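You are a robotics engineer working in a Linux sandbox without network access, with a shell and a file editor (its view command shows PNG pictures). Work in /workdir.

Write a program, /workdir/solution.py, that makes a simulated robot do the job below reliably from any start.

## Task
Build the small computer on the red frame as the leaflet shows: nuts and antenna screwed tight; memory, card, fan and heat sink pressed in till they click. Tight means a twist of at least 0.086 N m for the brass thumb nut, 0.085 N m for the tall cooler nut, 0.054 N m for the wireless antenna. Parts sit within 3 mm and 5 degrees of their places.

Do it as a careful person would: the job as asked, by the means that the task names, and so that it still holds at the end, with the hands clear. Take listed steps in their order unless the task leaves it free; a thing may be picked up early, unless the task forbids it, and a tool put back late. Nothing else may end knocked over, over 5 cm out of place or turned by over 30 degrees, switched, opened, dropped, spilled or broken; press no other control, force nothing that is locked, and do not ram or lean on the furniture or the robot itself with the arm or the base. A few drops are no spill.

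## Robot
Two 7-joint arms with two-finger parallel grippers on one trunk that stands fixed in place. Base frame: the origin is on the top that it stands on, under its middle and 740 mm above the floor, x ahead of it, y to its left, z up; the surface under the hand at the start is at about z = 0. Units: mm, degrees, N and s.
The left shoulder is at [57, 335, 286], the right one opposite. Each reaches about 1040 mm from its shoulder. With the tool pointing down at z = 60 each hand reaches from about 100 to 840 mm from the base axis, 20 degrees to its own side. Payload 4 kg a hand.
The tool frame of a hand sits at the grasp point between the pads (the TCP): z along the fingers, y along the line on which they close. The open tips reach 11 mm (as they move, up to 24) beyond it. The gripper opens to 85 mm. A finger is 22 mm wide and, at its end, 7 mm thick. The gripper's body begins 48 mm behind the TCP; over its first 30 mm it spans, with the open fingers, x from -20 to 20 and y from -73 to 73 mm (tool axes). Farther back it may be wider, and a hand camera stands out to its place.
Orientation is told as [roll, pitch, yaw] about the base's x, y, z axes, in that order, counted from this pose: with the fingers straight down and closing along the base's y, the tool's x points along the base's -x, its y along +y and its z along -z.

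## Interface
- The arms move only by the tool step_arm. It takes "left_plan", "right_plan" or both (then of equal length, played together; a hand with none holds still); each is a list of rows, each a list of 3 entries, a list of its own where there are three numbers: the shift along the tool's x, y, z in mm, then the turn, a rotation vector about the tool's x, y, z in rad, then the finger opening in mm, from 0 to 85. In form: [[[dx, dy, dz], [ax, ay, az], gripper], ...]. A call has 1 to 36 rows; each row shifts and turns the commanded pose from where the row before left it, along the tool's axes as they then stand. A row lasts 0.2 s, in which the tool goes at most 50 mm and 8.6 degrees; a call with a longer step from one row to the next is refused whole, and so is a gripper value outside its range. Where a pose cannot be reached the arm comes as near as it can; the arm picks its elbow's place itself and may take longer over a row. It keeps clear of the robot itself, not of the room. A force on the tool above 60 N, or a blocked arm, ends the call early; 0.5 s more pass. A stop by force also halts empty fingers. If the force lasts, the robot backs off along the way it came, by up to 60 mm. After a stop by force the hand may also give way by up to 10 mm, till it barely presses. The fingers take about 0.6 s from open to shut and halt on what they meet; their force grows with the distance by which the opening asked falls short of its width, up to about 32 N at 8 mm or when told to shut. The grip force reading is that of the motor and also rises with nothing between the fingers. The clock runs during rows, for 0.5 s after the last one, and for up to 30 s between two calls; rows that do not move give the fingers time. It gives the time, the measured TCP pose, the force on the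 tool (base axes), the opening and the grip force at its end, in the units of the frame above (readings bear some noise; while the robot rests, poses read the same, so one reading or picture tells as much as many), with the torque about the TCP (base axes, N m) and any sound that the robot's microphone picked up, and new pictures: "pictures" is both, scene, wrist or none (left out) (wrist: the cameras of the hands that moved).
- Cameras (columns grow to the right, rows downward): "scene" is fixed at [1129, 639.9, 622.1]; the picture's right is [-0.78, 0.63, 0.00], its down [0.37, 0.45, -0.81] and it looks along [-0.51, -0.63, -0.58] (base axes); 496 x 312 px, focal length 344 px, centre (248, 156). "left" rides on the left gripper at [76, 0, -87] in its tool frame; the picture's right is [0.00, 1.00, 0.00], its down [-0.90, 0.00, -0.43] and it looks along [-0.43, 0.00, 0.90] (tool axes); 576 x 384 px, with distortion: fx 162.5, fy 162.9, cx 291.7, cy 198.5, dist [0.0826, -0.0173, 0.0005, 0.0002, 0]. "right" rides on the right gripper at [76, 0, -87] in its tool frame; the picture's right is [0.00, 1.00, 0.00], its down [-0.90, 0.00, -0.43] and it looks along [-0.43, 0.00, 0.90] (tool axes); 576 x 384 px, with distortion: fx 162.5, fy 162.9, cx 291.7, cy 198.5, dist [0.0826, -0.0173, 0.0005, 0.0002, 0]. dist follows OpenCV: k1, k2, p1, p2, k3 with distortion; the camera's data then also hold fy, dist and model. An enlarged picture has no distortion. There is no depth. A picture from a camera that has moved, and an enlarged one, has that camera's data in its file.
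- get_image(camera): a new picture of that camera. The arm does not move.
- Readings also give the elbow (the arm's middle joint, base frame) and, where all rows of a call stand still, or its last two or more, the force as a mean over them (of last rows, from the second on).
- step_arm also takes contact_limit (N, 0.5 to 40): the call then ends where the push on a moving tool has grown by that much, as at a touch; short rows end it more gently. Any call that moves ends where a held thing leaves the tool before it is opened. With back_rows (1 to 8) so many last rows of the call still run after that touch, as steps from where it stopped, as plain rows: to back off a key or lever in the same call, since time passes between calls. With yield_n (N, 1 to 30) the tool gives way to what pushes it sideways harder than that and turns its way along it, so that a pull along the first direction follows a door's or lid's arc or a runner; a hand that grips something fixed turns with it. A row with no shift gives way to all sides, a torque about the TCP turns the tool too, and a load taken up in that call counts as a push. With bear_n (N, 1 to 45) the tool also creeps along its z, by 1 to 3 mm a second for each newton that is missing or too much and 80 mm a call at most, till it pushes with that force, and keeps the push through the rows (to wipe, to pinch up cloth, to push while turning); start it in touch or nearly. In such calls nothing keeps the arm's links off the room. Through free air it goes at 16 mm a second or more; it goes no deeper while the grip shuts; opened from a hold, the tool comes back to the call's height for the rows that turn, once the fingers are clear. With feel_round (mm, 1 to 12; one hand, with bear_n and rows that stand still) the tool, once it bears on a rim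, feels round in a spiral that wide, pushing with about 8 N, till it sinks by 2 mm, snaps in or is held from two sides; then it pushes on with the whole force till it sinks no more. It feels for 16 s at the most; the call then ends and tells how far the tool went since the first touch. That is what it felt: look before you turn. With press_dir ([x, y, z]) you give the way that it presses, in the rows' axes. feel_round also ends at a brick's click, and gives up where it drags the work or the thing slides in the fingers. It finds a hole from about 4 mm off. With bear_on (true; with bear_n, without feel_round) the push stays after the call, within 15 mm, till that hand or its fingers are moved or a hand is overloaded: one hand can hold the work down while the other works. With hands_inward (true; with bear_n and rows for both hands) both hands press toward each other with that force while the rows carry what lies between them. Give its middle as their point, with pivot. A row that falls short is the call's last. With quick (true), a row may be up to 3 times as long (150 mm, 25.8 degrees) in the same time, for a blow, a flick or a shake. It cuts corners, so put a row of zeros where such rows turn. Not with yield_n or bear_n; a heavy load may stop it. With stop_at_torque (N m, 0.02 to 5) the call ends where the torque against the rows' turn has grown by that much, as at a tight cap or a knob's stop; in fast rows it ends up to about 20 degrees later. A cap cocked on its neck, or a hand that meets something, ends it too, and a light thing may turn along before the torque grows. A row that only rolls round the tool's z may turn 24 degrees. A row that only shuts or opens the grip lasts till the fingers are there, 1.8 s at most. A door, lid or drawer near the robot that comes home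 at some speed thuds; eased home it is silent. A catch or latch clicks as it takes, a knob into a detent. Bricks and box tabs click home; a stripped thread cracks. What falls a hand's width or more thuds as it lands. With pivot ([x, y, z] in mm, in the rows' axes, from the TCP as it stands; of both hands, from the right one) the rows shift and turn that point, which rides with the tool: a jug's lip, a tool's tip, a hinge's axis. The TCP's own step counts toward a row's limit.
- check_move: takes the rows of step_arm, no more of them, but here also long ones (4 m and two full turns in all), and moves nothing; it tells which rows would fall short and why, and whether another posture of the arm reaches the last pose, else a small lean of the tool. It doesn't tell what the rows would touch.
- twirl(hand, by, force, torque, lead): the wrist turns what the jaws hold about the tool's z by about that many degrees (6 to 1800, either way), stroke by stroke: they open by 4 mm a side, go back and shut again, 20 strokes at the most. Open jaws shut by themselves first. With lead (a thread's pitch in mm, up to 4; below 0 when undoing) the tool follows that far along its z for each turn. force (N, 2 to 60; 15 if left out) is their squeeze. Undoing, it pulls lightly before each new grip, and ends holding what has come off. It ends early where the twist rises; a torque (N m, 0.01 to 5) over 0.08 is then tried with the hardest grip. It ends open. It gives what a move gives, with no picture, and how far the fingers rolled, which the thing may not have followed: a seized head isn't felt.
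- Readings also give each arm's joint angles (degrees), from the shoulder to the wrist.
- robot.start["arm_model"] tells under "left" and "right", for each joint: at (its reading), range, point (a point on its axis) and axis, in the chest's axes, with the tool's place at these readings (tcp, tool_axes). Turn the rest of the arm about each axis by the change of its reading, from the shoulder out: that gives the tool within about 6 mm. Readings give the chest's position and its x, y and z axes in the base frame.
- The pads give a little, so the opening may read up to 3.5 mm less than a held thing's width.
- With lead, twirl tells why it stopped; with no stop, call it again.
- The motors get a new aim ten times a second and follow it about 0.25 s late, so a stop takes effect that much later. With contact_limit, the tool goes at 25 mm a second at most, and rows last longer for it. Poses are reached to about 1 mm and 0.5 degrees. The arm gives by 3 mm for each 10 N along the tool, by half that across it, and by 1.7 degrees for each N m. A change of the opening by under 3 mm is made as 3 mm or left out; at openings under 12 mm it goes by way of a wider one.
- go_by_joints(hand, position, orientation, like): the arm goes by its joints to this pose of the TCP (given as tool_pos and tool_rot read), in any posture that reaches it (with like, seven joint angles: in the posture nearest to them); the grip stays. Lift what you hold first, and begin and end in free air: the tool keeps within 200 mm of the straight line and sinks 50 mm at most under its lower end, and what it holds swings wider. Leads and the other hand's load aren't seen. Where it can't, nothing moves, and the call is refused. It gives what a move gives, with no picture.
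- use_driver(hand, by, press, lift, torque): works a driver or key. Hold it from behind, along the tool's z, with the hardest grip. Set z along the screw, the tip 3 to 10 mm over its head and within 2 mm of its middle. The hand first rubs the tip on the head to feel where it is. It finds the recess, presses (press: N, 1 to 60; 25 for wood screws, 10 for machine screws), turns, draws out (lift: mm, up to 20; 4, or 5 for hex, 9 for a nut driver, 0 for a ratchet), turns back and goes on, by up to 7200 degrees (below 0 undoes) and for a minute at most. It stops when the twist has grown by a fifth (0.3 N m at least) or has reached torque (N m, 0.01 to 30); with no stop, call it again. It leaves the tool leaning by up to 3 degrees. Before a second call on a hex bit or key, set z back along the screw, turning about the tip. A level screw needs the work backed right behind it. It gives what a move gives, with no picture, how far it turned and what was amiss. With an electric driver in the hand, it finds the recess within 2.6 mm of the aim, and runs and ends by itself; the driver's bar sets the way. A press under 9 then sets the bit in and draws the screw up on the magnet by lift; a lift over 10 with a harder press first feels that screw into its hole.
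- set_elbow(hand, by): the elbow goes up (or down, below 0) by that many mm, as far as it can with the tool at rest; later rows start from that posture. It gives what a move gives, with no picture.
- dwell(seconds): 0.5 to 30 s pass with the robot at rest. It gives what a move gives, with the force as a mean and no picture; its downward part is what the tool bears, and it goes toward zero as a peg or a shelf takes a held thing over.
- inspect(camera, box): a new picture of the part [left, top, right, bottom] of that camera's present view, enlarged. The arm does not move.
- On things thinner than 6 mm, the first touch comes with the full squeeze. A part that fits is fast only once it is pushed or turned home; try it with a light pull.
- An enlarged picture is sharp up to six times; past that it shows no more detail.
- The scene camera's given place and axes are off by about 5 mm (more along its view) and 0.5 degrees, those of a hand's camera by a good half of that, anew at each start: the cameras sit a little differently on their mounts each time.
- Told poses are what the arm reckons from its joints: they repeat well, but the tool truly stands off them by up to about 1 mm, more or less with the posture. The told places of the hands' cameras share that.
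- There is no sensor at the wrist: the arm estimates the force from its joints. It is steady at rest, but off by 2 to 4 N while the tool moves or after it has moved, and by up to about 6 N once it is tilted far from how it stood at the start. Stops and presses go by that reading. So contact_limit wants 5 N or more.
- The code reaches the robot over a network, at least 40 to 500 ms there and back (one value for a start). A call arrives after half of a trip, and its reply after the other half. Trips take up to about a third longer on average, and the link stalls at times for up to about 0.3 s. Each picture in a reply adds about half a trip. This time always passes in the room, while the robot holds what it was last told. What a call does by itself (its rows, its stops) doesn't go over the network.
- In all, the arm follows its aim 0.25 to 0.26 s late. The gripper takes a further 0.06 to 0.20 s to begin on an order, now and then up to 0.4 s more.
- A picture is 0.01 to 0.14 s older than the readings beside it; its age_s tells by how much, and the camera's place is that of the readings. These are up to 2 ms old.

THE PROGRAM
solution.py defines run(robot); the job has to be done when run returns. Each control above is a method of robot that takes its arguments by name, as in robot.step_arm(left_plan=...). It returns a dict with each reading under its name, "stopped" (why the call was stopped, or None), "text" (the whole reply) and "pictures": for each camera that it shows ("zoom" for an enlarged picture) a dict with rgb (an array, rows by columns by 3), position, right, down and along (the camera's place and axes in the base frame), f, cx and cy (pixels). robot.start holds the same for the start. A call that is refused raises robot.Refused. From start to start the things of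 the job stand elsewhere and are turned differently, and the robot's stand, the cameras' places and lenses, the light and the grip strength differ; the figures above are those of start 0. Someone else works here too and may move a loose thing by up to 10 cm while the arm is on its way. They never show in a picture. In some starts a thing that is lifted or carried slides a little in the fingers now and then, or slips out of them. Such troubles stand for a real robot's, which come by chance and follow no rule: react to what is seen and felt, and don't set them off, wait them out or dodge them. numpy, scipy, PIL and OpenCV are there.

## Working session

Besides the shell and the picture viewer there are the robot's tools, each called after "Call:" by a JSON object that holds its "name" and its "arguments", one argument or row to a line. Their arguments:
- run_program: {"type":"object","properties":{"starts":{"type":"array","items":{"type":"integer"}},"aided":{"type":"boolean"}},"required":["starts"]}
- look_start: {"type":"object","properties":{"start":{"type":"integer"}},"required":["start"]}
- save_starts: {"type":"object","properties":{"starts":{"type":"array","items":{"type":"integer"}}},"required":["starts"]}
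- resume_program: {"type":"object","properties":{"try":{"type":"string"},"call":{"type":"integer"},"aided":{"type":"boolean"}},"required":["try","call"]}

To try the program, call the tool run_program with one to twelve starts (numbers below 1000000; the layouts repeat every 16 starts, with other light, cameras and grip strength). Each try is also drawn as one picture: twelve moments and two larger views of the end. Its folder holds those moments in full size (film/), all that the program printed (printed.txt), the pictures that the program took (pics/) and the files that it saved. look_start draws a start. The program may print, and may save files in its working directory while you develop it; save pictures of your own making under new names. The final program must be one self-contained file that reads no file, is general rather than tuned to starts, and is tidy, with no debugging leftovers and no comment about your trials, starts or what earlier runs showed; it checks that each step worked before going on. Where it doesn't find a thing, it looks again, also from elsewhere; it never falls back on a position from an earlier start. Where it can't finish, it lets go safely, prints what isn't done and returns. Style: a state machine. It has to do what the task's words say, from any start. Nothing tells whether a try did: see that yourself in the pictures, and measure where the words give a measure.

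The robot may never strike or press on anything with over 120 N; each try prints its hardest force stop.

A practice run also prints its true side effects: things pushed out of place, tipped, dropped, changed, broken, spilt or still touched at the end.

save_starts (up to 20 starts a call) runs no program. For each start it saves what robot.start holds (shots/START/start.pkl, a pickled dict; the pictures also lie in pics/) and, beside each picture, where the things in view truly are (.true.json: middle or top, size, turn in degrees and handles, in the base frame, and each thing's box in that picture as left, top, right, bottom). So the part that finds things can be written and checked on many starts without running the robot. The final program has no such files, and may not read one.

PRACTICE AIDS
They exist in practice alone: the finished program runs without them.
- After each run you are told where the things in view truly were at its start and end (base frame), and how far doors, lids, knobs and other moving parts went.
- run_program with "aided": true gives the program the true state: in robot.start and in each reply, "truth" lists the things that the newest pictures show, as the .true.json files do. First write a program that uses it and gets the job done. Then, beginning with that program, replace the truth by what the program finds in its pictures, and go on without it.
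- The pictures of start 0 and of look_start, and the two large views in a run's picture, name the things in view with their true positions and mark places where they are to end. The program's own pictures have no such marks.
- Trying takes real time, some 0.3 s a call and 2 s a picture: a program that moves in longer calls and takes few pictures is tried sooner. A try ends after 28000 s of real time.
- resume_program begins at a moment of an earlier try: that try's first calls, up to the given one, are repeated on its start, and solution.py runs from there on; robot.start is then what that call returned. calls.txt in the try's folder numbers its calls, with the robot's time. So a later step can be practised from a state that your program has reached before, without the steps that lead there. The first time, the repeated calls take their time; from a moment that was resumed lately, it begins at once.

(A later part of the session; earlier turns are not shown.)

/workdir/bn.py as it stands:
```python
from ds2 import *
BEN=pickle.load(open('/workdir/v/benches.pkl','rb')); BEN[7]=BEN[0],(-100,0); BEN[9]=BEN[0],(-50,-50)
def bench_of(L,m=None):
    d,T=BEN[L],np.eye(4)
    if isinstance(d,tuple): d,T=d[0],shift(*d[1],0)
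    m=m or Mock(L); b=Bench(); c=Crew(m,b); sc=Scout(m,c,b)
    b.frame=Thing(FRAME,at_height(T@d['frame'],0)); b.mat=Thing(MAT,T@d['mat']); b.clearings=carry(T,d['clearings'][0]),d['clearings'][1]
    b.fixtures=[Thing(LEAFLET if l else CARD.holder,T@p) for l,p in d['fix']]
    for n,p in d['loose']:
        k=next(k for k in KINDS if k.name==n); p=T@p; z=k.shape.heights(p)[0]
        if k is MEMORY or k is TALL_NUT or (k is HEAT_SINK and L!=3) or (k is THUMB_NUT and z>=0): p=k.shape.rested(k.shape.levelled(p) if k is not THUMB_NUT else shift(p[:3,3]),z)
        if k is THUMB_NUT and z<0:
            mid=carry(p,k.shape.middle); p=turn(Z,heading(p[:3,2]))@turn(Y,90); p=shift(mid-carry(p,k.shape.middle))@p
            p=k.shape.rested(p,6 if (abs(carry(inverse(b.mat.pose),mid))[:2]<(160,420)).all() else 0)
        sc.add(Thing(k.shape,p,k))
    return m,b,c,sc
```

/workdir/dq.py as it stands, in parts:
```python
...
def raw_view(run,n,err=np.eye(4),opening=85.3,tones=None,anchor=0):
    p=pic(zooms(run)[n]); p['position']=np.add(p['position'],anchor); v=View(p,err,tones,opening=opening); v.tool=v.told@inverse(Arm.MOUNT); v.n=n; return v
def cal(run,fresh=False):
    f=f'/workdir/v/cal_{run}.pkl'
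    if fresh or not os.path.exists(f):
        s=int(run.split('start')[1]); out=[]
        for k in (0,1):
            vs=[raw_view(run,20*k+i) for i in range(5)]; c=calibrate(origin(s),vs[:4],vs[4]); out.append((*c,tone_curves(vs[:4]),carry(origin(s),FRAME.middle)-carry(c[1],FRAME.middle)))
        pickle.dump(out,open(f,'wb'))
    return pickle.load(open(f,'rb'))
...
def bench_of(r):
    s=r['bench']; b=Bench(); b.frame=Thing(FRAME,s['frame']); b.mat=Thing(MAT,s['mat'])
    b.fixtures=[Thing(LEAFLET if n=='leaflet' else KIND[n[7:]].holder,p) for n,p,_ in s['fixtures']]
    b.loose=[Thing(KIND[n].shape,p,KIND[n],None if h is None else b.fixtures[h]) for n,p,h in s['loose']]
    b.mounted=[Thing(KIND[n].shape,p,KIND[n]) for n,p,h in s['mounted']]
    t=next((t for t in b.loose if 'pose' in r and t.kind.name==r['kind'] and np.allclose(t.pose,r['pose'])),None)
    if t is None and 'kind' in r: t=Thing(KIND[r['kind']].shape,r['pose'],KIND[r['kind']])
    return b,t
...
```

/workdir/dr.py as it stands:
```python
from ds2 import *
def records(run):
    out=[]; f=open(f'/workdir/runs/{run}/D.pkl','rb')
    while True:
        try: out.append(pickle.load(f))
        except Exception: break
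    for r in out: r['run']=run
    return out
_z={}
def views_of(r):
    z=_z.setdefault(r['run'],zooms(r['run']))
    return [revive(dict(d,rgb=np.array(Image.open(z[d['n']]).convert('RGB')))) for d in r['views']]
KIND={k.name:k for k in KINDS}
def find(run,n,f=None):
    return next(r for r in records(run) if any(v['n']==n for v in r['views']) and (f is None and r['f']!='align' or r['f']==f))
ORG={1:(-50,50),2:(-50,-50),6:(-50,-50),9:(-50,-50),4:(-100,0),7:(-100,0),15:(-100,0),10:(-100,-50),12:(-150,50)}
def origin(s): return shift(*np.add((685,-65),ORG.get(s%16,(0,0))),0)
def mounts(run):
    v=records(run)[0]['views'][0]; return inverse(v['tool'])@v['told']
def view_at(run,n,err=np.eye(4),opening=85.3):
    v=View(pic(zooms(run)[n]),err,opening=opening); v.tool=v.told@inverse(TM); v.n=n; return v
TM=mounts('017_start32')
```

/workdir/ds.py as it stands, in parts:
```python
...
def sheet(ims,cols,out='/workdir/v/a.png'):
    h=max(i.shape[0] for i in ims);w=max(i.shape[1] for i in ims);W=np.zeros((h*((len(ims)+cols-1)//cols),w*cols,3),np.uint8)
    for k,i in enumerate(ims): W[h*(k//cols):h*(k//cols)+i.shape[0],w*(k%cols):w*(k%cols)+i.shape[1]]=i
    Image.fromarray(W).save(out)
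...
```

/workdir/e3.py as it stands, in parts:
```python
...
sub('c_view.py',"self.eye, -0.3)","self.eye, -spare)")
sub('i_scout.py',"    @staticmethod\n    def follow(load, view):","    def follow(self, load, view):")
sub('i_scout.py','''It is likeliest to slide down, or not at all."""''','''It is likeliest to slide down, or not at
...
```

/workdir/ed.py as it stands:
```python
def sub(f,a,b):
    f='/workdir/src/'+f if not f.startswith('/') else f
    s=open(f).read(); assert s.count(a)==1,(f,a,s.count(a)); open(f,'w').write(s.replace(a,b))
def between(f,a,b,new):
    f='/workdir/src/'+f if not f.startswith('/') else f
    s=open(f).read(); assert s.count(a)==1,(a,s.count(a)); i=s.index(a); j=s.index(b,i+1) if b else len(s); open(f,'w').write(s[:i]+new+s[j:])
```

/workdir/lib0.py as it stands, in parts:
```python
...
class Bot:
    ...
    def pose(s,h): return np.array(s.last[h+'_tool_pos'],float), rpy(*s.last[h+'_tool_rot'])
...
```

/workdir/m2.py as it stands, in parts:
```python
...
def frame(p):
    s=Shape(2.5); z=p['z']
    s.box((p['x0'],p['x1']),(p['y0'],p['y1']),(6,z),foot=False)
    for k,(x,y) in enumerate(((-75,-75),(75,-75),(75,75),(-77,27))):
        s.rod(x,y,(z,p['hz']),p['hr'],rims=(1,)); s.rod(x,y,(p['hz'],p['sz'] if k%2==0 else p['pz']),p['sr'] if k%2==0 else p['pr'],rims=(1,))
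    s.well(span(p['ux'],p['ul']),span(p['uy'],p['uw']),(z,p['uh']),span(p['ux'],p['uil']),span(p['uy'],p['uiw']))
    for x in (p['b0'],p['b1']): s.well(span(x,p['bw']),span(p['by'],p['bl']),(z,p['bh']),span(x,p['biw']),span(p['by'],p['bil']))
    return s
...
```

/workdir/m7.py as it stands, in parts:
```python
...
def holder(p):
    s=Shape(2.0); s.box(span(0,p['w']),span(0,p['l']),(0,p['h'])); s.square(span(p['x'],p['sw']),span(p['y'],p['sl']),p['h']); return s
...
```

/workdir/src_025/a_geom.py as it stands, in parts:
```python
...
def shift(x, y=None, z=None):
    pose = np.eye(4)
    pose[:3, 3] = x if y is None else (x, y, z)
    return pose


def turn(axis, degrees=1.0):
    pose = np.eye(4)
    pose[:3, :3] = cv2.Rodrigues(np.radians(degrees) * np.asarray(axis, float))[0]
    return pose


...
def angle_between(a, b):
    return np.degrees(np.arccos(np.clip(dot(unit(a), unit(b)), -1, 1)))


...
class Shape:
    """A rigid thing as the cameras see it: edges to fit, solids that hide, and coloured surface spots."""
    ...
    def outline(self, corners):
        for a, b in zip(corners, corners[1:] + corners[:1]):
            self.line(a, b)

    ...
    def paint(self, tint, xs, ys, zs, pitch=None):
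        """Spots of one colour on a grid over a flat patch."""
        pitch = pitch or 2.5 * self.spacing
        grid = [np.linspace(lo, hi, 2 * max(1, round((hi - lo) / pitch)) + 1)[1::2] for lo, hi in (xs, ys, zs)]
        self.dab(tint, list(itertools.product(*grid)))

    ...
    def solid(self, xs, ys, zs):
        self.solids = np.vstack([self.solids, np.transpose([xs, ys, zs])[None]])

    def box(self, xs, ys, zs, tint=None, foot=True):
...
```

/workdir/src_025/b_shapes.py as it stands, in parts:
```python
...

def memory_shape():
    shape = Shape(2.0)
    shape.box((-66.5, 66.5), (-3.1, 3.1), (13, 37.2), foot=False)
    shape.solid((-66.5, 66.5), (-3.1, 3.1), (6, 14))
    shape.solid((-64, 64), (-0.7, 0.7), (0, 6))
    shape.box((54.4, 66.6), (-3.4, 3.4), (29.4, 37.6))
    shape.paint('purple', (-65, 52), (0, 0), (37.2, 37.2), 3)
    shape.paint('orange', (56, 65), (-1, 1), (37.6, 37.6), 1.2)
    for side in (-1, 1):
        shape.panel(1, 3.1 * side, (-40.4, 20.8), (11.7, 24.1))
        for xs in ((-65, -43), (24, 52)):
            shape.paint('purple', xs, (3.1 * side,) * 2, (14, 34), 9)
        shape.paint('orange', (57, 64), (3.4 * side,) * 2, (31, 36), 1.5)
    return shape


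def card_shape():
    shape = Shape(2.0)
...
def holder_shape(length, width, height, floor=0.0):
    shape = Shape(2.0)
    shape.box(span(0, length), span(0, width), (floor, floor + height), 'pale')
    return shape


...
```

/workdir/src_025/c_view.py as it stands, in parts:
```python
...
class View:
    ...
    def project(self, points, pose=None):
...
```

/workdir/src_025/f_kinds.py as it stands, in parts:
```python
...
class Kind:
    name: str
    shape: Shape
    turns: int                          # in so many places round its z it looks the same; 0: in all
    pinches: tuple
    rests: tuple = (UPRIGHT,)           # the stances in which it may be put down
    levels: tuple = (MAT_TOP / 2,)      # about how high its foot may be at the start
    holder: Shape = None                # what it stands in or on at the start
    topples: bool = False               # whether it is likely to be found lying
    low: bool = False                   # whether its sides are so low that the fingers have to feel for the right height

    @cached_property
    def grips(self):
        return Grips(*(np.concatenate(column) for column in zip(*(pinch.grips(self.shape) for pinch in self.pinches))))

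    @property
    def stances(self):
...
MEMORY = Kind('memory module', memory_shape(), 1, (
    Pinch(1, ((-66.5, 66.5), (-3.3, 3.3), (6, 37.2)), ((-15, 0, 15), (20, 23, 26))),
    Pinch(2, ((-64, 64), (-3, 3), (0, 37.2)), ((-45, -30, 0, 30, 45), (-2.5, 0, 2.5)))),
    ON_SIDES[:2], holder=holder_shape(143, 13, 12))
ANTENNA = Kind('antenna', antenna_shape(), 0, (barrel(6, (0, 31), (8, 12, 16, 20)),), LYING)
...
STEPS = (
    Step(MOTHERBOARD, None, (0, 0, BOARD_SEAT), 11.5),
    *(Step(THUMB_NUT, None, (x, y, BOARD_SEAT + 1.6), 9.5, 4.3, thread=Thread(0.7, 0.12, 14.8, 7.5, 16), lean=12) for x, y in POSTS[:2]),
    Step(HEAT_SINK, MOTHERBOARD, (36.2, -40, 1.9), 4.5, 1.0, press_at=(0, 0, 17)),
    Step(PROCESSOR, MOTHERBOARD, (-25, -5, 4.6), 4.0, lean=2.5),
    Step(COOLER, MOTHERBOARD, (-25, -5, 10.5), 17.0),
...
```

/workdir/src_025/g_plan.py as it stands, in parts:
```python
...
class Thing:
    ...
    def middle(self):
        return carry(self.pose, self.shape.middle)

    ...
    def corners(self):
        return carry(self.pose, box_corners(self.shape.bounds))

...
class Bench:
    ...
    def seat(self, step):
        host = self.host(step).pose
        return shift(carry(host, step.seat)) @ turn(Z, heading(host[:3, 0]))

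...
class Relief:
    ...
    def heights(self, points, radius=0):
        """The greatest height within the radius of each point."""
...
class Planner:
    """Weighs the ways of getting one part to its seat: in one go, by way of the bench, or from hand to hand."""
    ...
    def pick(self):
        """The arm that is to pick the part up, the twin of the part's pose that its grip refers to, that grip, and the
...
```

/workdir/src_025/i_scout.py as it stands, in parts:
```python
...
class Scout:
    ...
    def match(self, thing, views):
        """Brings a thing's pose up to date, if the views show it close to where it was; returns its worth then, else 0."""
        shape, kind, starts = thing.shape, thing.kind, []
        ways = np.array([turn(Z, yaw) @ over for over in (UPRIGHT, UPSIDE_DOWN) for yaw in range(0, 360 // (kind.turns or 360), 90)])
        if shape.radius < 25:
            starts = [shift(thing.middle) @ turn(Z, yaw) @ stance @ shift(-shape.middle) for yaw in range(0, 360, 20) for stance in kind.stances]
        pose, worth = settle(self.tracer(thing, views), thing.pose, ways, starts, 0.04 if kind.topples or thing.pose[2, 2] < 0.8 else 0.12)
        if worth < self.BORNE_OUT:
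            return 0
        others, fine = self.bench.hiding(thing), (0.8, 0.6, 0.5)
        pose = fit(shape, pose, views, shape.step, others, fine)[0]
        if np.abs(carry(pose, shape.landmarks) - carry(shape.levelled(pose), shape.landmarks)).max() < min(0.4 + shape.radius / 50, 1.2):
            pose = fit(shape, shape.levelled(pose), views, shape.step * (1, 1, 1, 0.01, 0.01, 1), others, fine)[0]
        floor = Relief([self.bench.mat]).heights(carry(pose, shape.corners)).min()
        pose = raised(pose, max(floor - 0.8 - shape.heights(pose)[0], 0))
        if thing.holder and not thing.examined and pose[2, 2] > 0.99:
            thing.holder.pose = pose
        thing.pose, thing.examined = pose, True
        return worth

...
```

View /workdir/runs/025_start126/film.png

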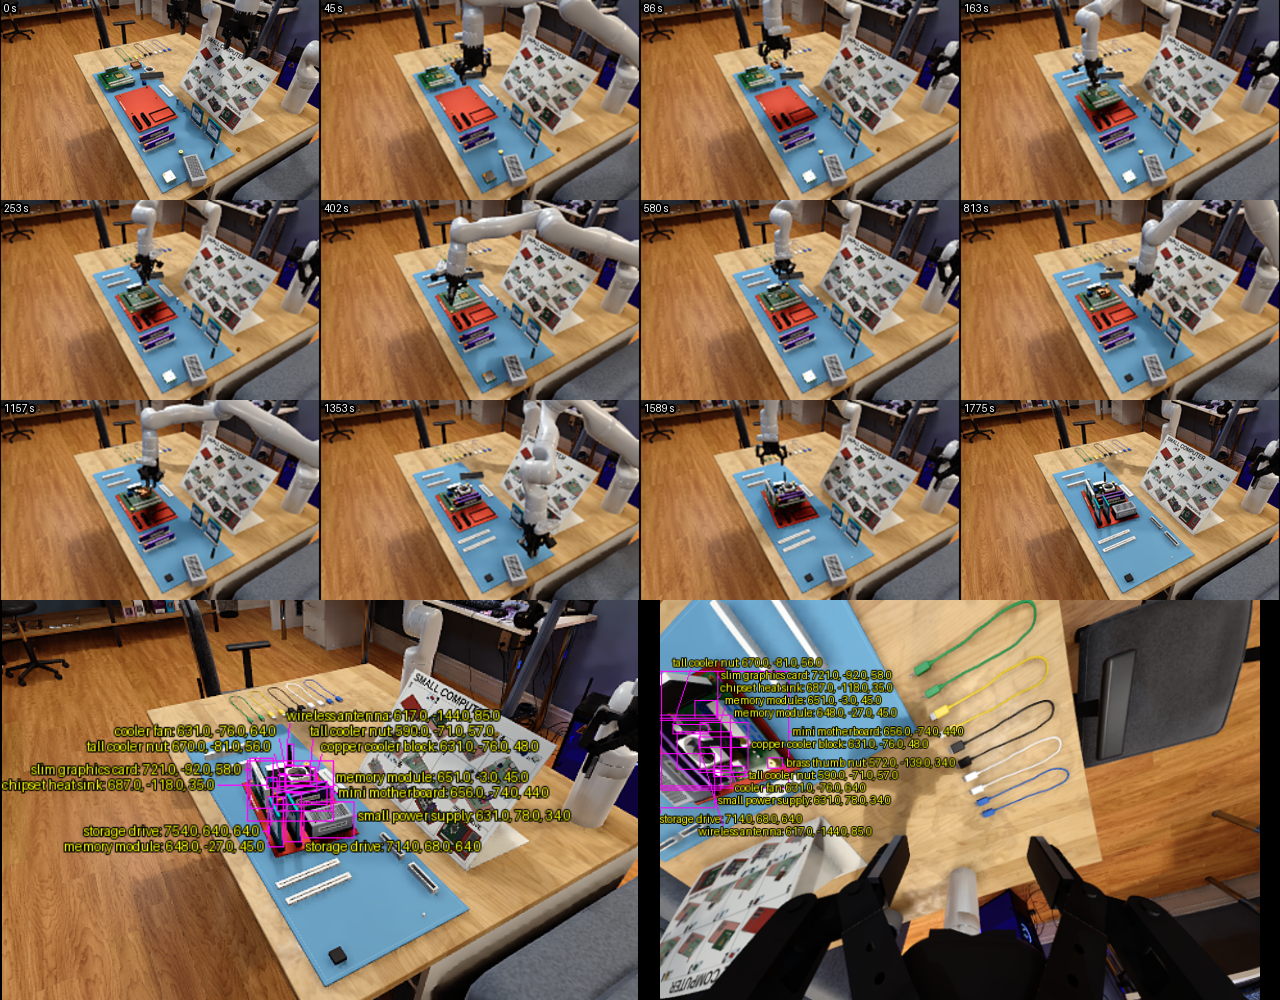

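```bash
cd /workdir && export OMP_NUM_THREADS=1 && cat > t97.py <<'E'
from dq import *
# top-down rectified crops
run=sys.argv[1]; x0,y0,x1,y1,z=map(float,sys.argv[2:7]); ims=[]; k=int(os.environ.get('K',0)); c=cal(run)[k]
g=np.stack(np.broadcast_arrays(*np.ogrid[x1:x0:-0.7,y1:y0:-0.7],z),-1)
for n in map(int,sys.argv[7:]):
    v=raw_view(run,n,c[0],85.3,*c[3:]); px=np.float32(v.project(g)); im=cv2.remap(v.rgb,px[...,0],px[...,1],cv2.INTER_LINEAR)
    im=np.ascontiguousarray(np.uint8(255*(im/255)**.8)); cv2.putText(im,str(n),(3,18),0,.7,(255,255,0),2); ims.append(im)
sheet(ims,5)
E
python3 t97.py 025_start119 440 90 770 290 12 135 137 140 142 144 146 148 152 154 156 158 160 162 164 && cp v/a.png v/s119a.png
```

```text
(no output)
```

View /workdir/v/s119a.png

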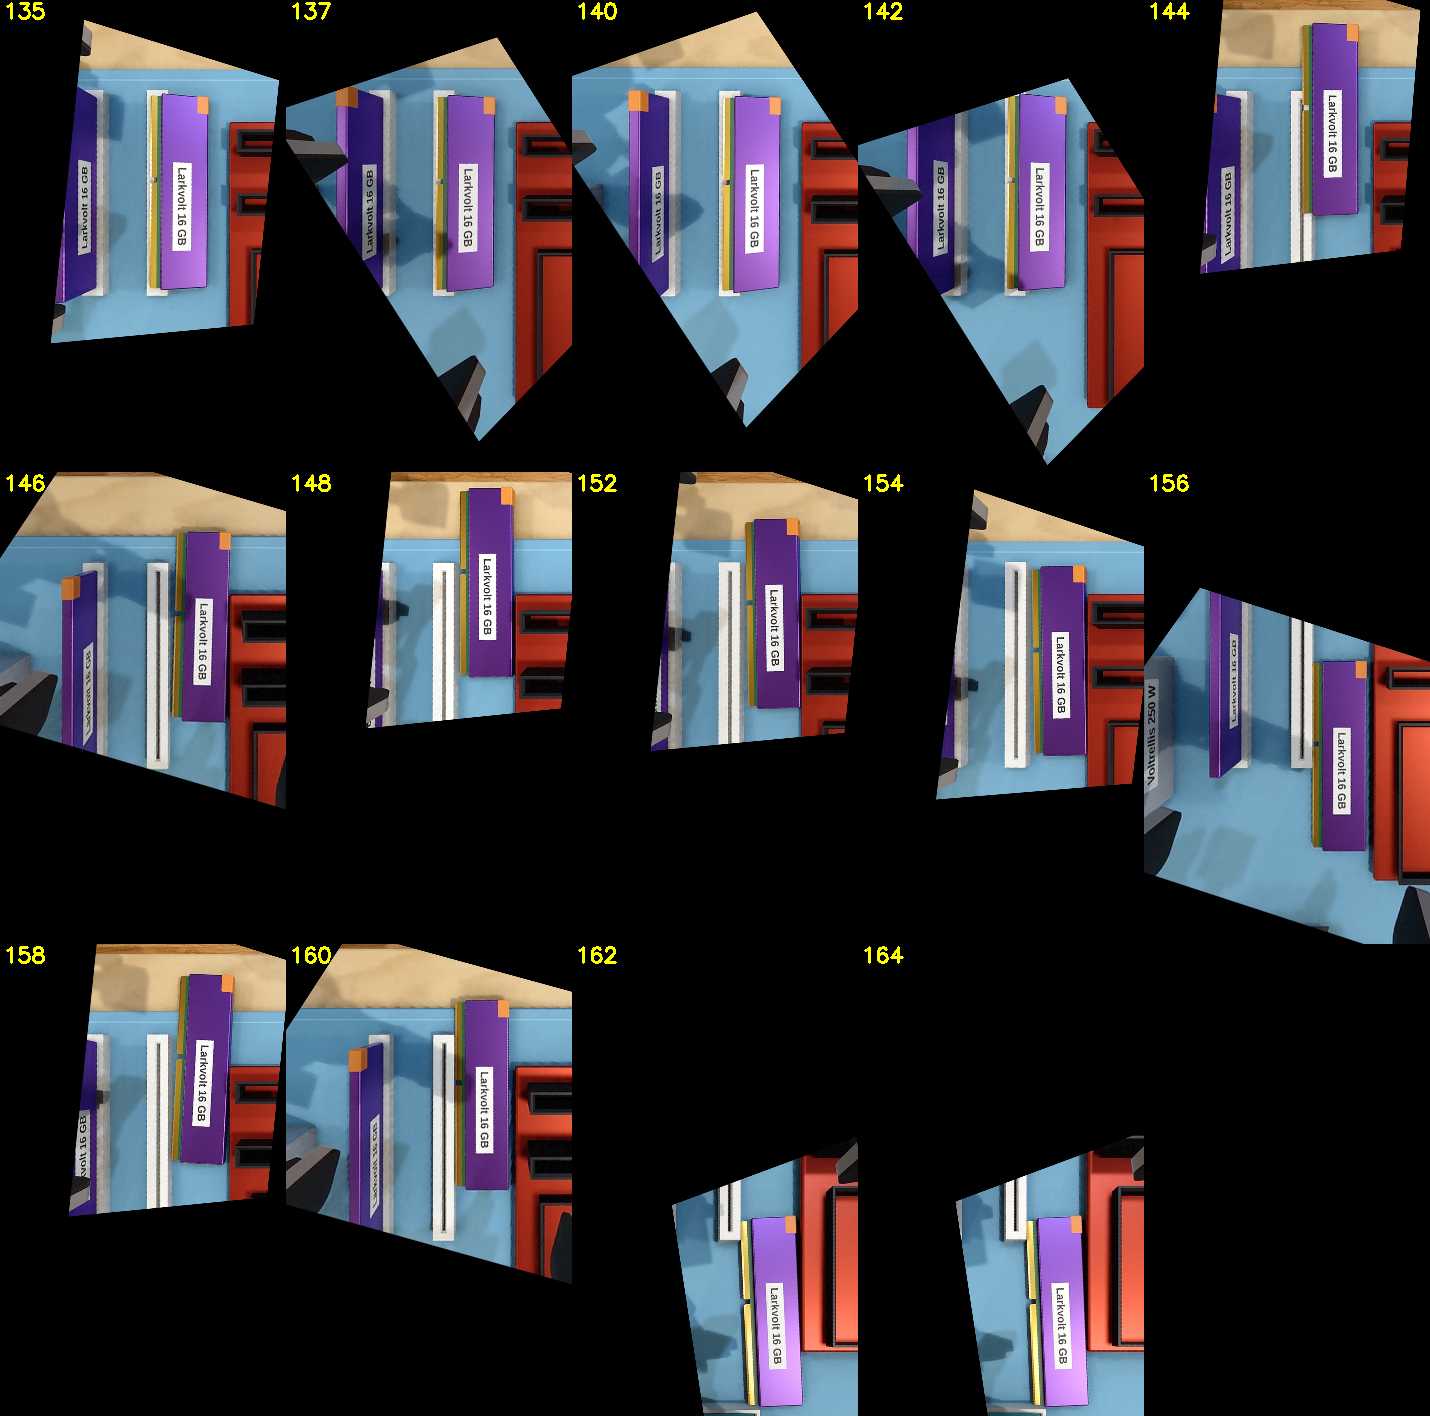

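```bash
cd /workdir && export OMP_NUM_THREADS=1 && cat > t98.py <<'E'
from bn import *
import dq
run='025_start119'; c=dq.cal(run)
def V(n,k=0,op=85.3): return dq.raw_view(run,n,c[k][0],op,*c[k][3:])
def scene():
    m,b,cr,sc=bench_of(7)
    for step in STEPS[:9]:
        part=next(t for t in b.loose if t.kind is step.kind); b.loose.remove(part); part.pose=b.seat(step); b.mounted.append(part)
    t=min((t for t in b.loose if t.kind is MEMORY),key=lambda t:t.middle[1]); t.examined=True
    return b,cr,sc,t
if __name__=='__main__':
    b,cr,sc,t=scene(); print(b.frame.pose[:3,3],b.mat.pose[:3,3],t.holder.corners[[0,-1]]); out={}
    for n,x in ((134,634),(143,685),(145,665),(147,690),(151,672),(153,638),(155,570),(157,680),(161,513)):
        t.pose=shift(x,163 if n<145 else 151,14 if n<145 else 9)@turn(X,120 if n<145 else 90)@shift(-t.shape.middle)
        w=sc.match(t,[V(n),V(n+1)]); out[n]=t.pose; P=Planner(b,cr,t,STEPS[9]); t0=time.process_time()
        try: a,tw,g,op=P.pick(); r=(a.name,g.poses[0][:3,3].round(),op)
        except Trouble as e: r=e
        print(n,round(w,2),t.middle.round(1),'tilt %.0f'%angle_between(t.pose[:3,2],Z),'pitch %.1f'%np.degrees(t.pose[2,0]),np.round(t.shape.heights(t.pose),1),r,'%.1fs'%(time.process_time()-t0))
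    pickle.dump(out,open('v/t98.pkl','wb'))
E
python3 t98.py
```

```text
[584.86 -64.85   0.  ] [565.24 -15.63  -0.08] [[563.23 171.08   6.  ]
 [706.04 186.01  18.  ]]
134 0.46 [635.2 162.6  20.5] tilt 125 pitch 2.1 [ 5.1 34.2] there is no way to take hold of it 0.7s
143 0.43 [686.3 158.3  13.3] tilt 121 pitch 1.8 [-0.8 25.6] there is no way to take hold of it 0.7s
145 0.35 [661.5 148.   10. ] tilt 103 pitch 0.2 [ 2.6 16.1] there is no way to take hold of it 1.0s
147 0.35 [692.8 150.2  11.6] tilt 120 pitch 0.5 [-0.8 22. ] there is no way to take hold of it 0.9s
151 0.33 [670.6 148.8   9.9] tilt 110 pitch 0.4 [ 0.3 17.6] there is no way to take hold of it 0.8s
153 0.27 [637.9 148.8  14.4] tilt 109 pitch 0.2 [ 5.1 21.7] there is no way to take hold of it 0.8s
155 0.25 [571.4 152.1  13.3] tilt 104 pitch 0.7 [ 5.1 20.2] there is no way to take hold of it 0.8s
157 0.37 [682.4 147.7   9.8] tilt 107 pitch -0.7 [ 0.2 17.3] there is no way to take hold of it 0.7s
161 0.38 [512.9 149.   14.7] tilt 105 pitch 1.7 [ 5.1 22.8] there is no way to take hold of it 0.8s
```

```bash
cd /workdir && export OMP_NUM_THREADS=1 && sed -n '/^class Shape/,/def heights/p' src/a_geom.py && python3 - <<'E'
from ed import *
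between('b_shapes.py','def memory_shape():','''    shape.box((54.4, 66.6)''','''def memory_shape(bare=False):
    """Unless it is bare, its lower part is hidden in a holder or a slot."""
    shape = Shape(2.0)
    shape.box((-66.5, 66.5), (-3.1, 3.1), (6 if bare else 13, 37.2), foot=bare)
    shape.solid((-66.5, 66.5), (-3.1, 3.1), (6, 14))
    shape.solid((-64, 64), (-0.7, 0.7), (0, 6))
''')
sub('b_shapes.py','''        shape.paint('orange', (57, 64), (3.4 * side,) * 2, (31, 36), 1.5)
''','''        shape.paint('orange', (57, 64), (3.4 * side,) * 2, (31, 36), 1.5)
        if bare:
            shape.outline([(x, 0.71 * side, z) for x, z in ((-64, 6), (-64, 0), (64, 0), (64, 6))])
            shape.paint('brass', (-60, 60), (0.7 * side,) * 2, (1.5, 2.5), 3)
''')
sub('f_kinds.py',"    topples: bool = False ","    bare: Shape = None                  # its shape when it lies, if that shows more of it\n    topples: bool = False ")
sub('f_kinds.py',"holder=holder_shape(143, 13, 12))","holder=holder_shape(143, 13, 12), bare=memory_shape(True))")
sub('i_scout.py',"""        shape, kind, starts = thing.shape, thing.kind, []
""","""        kind, starts = thing.kind, []
        shape = thing.shape = kind.bare if kind.bare and thing.pose[2, 2] < 0.8 else kind.shape
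""")
E
./build.sh; python3 t98.py
```

```text
class Shape:
    """A rigid thing as the cameras see it: edges to fit, solids that hide, and coloured surface spots."""

    def __init__(self, spacing=2.0):
        self.spacing = spacing
        self.points, self.tangents = np.zeros((0, 3)), np.zeros((0, 3))
        self.solids = np.zeros((0, 2, 3))
        self.rods = []
        self.spots, self.tints = np.zeros((0, 3)), []

    def _edge(self, points, tangents):
        self.points = np.vstack([self.points, points])
        self.tangents = np.vstack([self.tangents, np.broadcast_to(tangents, points.shape)])

    def line(self, a, b):
        a, b = np.array(a, float), np.array(b, float)
        count = max(2, round(np.linalg.norm(b - a) / self.spacing))
        share = np.linspace(0, 1, count + 2)[1:-1, None]
        self._edge(a + share * (b - a), unit(b - a))

    def outline(self, corners):
        for a, b in zip(corners, corners[1:] + corners[:1]):
            self.line(a, b)

    def square(self, xs, ys, z):
        self.outline([(xs[0], ys[0], z), (xs[1], ys[0], z), (xs[1], ys[1], z), (xs[0], ys[1], z)])

    def panel(self, axis, level, across, zs):
        """An upright rectangle, at this level along the x or the y axis."""
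        self.outline([(*np.roll((level, across[a]), axis), zs[b]) for a, b in ((0, 0), (1, 0), (1, 1), (0, 1))])

    def ring(self, centre, radius, across=(X, Y)):
        count = max(14, round(2 * np.pi * radius / self.spacing))
        angles = np.linspace(0, 2 * np.pi, count, endpoint=False)[:, None]
        cos, sin = np.cos(angles), np.sin(angles)
        self._edge(centre + radius * (cos * across[0] + sin * across[1]), cos * across[1] - sin * across[0])

    def paint(self, tint, xs, ys, zs, pitch=None):
        """Spots of one colour on a grid over a flat patch."""
        pitch = pitch or 2.5 * self.spacing
        grid = [np.linspace(lo, hi, 2 * max(1, round((hi - lo) / pitch)) + 1)[1::2] for lo, hi in (xs, ys, zs)]
        self.dab(tint, list(itertools.product(*grid)))

    def dab(self, tint, spots):
        self.spots = np.vstack([self.spots, spots])
        self.tints += [tint] * len(spots)

    def solid(self, xs, ys, zs):
        self.solids = np.vstack([self.solids, np.transpose([xs, ys, zs])[None]])

    def box(self, xs, ys, zs, tint=None, foot=True):
        self.solid(xs, ys, zs)
        self.square(xs, ys, zs[1])
        if foot:
            self.square(xs, ys, zs[0])
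        if zs[1] - zs[0] > 5:
            for x, y in itertools.product(xs, ys):
                self.line((x, y, zs[0]), (x, y, zs[1]))
        for axis, end in itertools.product(range(3), range(2)) if tint else ():
            spans = [xs, ys, zs]
            spans[axis] = (spans[axis][end],) * 2
            self.paint(tint, *spans)

    def well(self, xs, ys, zs, inner_xs, inner_ys, tint=None):
        """Four walls round an opening."""
        for wall in (((xs[0], inner_xs[0]), ys), ((inner_xs[1], xs[1]), ys),
                     (xs, (ys[0], inner_ys[0])), (xs, (inner_ys[1], ys[1]))):
            self.solid(*wall, zs)
            if tint:
                self.paint(tint, *wall, (zs[1], zs[1]))
        for z in zs:
            self.square(xs, ys, z)
            self.square(inner_xs, inner_ys, z)

    def rod(self, x, y, zs, radius, tint=None, rims=(0, 1)):
        """A round bar along z."""
        self.rods.append((x, y, *zs, radius))
        for angle in np.radians([15, 35, 55, 75]):
            a, b = radius * np.cos(angle), radius * np.sin(angle)
            self.solid((x - a, x + a), (y - b, y + b), zs)
        for end in rims:
            self.ring(np.array([x, y, zs[end]]), radius)
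        if tint:
            heights = np.linspace(*zs, 2 * max(1, round((zs[1] - zs[0]) / 5)) + 1)[1::2]
            for z in heights:
                self.dab(tint, np.add(circle(radius, z, 9), (x, y, 0)))

    def edges(self, eye):
        """Edge points and their directions, with the outlines that the rods show to this eye."""
        points, tangents = [self.points], [self.tangents]
        for x, y, low, high, radius in self.rods:
            offset = eye[:2] - (x, y)
            distance = np.linalg.norm(offset)
            if distance > 2 * radius:
                heights = np.linspace(low, high, max(3, round((high - low) / self.spacing)) + 2)[1:-1]
                for side in (-1, 1):
                    angle = np.arctan2(offset[1], offset[0]) + side * np.arccos(radius / distance)
                    points.append([(x + radius * np.cos(angle), y + radius * np.sin(angle), z) for z in heights])
                    tangents.append(np.tile(Z, (len(heights), 1)))
        return np.vstack(points), np.vstack(tangents)

    @cached_property
    def bounds(self):
        return np.array([self.solids[:, 0].min(0), self.solids[:, 1].max(0)])

    @cached_property
    def middle(self):
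        return self.bounds.mean(0)

    @cached_property
    def palette(self):
        return tuple(sorted(set(self.tints)))

    @cached_property
    def radius(self):
        return np.linalg.norm(self.bounds[1] - self.bounds[0]) / 2

    @cached_property
    def step(self):
        """Shifts and turns that move its farthest points by about a millimetre."""
        return np.repeat([1.0, np.degrees(1 / self.radius)], 3)

    @cached_property
    def landmarks(self):
        """Points that tell its poses apart; those of a round thing lie on its axis."""
        return self.bounds * Z if self.rods and self.rods[0][:2] == (0, 0) else box_corners(self.bounds)

    @cached_property
    def corners(self):
        return np.vstack([box_corners(box) for box in self.solids])

    def heights(self, pose):
[584.86 -64.85   0.  ] [565.24 -15.63  -0.08] [[563.23 171.08   6.  ]
 [706.04 186.01  18.  ]]
134 0.48 [635.7 163.7  17. ] tilt 117 pitch -0.2 [ 5.1 26.4] there is no way to take hold of it 0.7s
143 0.63 [687.  158.5  11.7] tilt 111 pitch -0.7 [ 0.9 20. ] there is no way to take hold of it 0.7s
145 0.79 [661.7 149.4  10. ] tilt 112 pitch -0.5 [-0.8 18.3] there is no way to take hold of it 0.7s
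147 0.66 [692.8 150.4   8.7] tilt 107 pitch -0.6 [-0.8 16.2] there is no way to take hold of it 0.7s
151 0.62 [670.8 149.7   8.7] tilt 108 pitch -0.5 [-0.8 16.1] there is no way to take hold of it 0.7s
153 0.56 [638.  150.1  14.9] tilt 110 pitch -0.1 [ 5.1 22.3] there is no way to take hold of it 0.7s
155 0.67 [571.7 153.3  14.6] tilt 109 pitch -0.0 [ 5.1 21.8] there is no way to take hold of it 0.7s
157 0.71 [682.7 149.3   8.9] tilt 109 pitch -0.3 [-0.8 16.3] there is no way to take hold of it 0.7s
161 0.38 [512.5 149.4  10. ] tilt 95 pitch 0.1 [ 5.1 14.3] there is no way to take hold of it 0.8s
```

```bash
cd /workdir && ls && cat build.sh && diff -r src src_025; cmp solution.py clean_025.py; wc -l src/*.py
```

```text
__pycache__
ba.py
bn.py
build.sh
cal4.pkl
calres.pkl
calres2.pkl
clean_024.py
clean_025.py
dev.py
dev_head.py
dq.py
dr.py
ds.py
ds2.py
dv.py
e1.py
e2.py
e3.py
ed.py
h1.py
h2.py
lg.py
lib0.py
m1.pkl
m1.py
m2.pkl
m2.py
m3.pkl
m3.py
m4.py
m5.py
m6.py
m7.py
m8.py
meas.py
mock.py
mont.py
pics
runs
sets.py
shots
solution.py
src
src_017
src_018
src_020
src_022
src_023
src_024
src_025
src_old
start0
subsets.txt
t1.py
t10.py
t11.py
t12.py
t13.py
t14.py
t15.py
t16.py
t17.py
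t18.py
t19.py
t2.py
t20.py
t21.py
t22.py
t23.py
t24.py
t25.py
t26.py
t27.py
t28.py
t29.py
t3.py
t30.py
t31.py
t32.py
t33.py
t34.py
t35.py
t36.py
t37.py
t38.py
t39.py
t4.py
t40.py
t41.py
t42.py
t43.py
t44.py
t45.py
t46.py
t47.py
t48.py
t49.py
t5.py
t50.py
t51.py
t52.py
t6.py
t60.py
t61.py
t62.py
t63.py
t64.py
t65.py
t66.py
t67.py
t68.py
t69.py
t7.py
t70.py
t71.py
t72.py
t73.py
t74.py
t75.py
t76.py
t77.py
t78.py
t8.py
t80.py
t81.py
t82.py
t83.py
t84.py
t85.py
t86.py
t87.py
t88.py
t89.py
t9.py
t90.py
t91.py
t92.py
t93.py
t94.py
t95.py
t96.py
t97.py
t98.py
t_close.py
t_collect.py
v
x1.py
x2.py
x3.py
x4.py
x5.py
x60.py
x61.py
y1.py
y2.py
#!/bin/sh
cd /workdir
if [ -n "$1" ]; then cat src/*.py dev_head.py $1 > solution.py; else cat src/*.py > solution.py; fi
python3 -m py_compile solution.py
diff -r src/b_shapes.py src_025/b_shapes.py
162,163c162
< def memory_shape(bare=False):
<     """Unless it is bare, its lower part is hidden in a holder or a slot."""
---
> def memory_shape():
165c164
<     shape.box((-66.5, 66.5), (-3.1, 3.1), (6 if bare else 13, 37.2), foot=bare)
---
>     shape.box((-66.5, 66.5), (-3.1, 3.1), (13, 37.2), foot=False)
176,178d174
<         if bare:
<             shape.outline([(x, 0.71 * side, z) for x, z in ((-64, 6), (-64, 0), (64, 0), (64, 6))])
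<             shape.paint('brass', (-60, 60), (0.7 * side,) * 2, (1.5, 2.5), 3)
diff -r src/f_kinds.py src_025/f_kinds.py
78d77
<     bare: Shape = None                  # its shape when it lies, if that shows more of it
136c135
<     ON_SIDES[:2], holder=holder_shape(143, 13, 12), bare=memory_shape(True))
---
>     ON_SIDES[:2], holder=holder_shape(143, 13, 12))
diff -r src/i_scout.py src_025/i_scout.py
236,237c236
<         kind, starts = thing.kind, []
<         shape = thing.shape = kind.bare if kind.bare and thing.pose[2, 2] < 0.8 else kind.shape
---
>         shape, kind, starts = thing.shape, thing.kind, []
solution.py clean_025.py differ: byte 18164, line 461
   299 src/a_geom.py
   299 src/b_shapes.py
   186 src/c_view.py
   277 src/d_tint.py
   163 src/d_trace.py
   277 src/e_arm.py
   199 src/f_kinds.py
   395 src/g_plan.py
    98 src/h_find.py
   354 src/i_scout.py
   399 src/j_build.py
  2946 total
```

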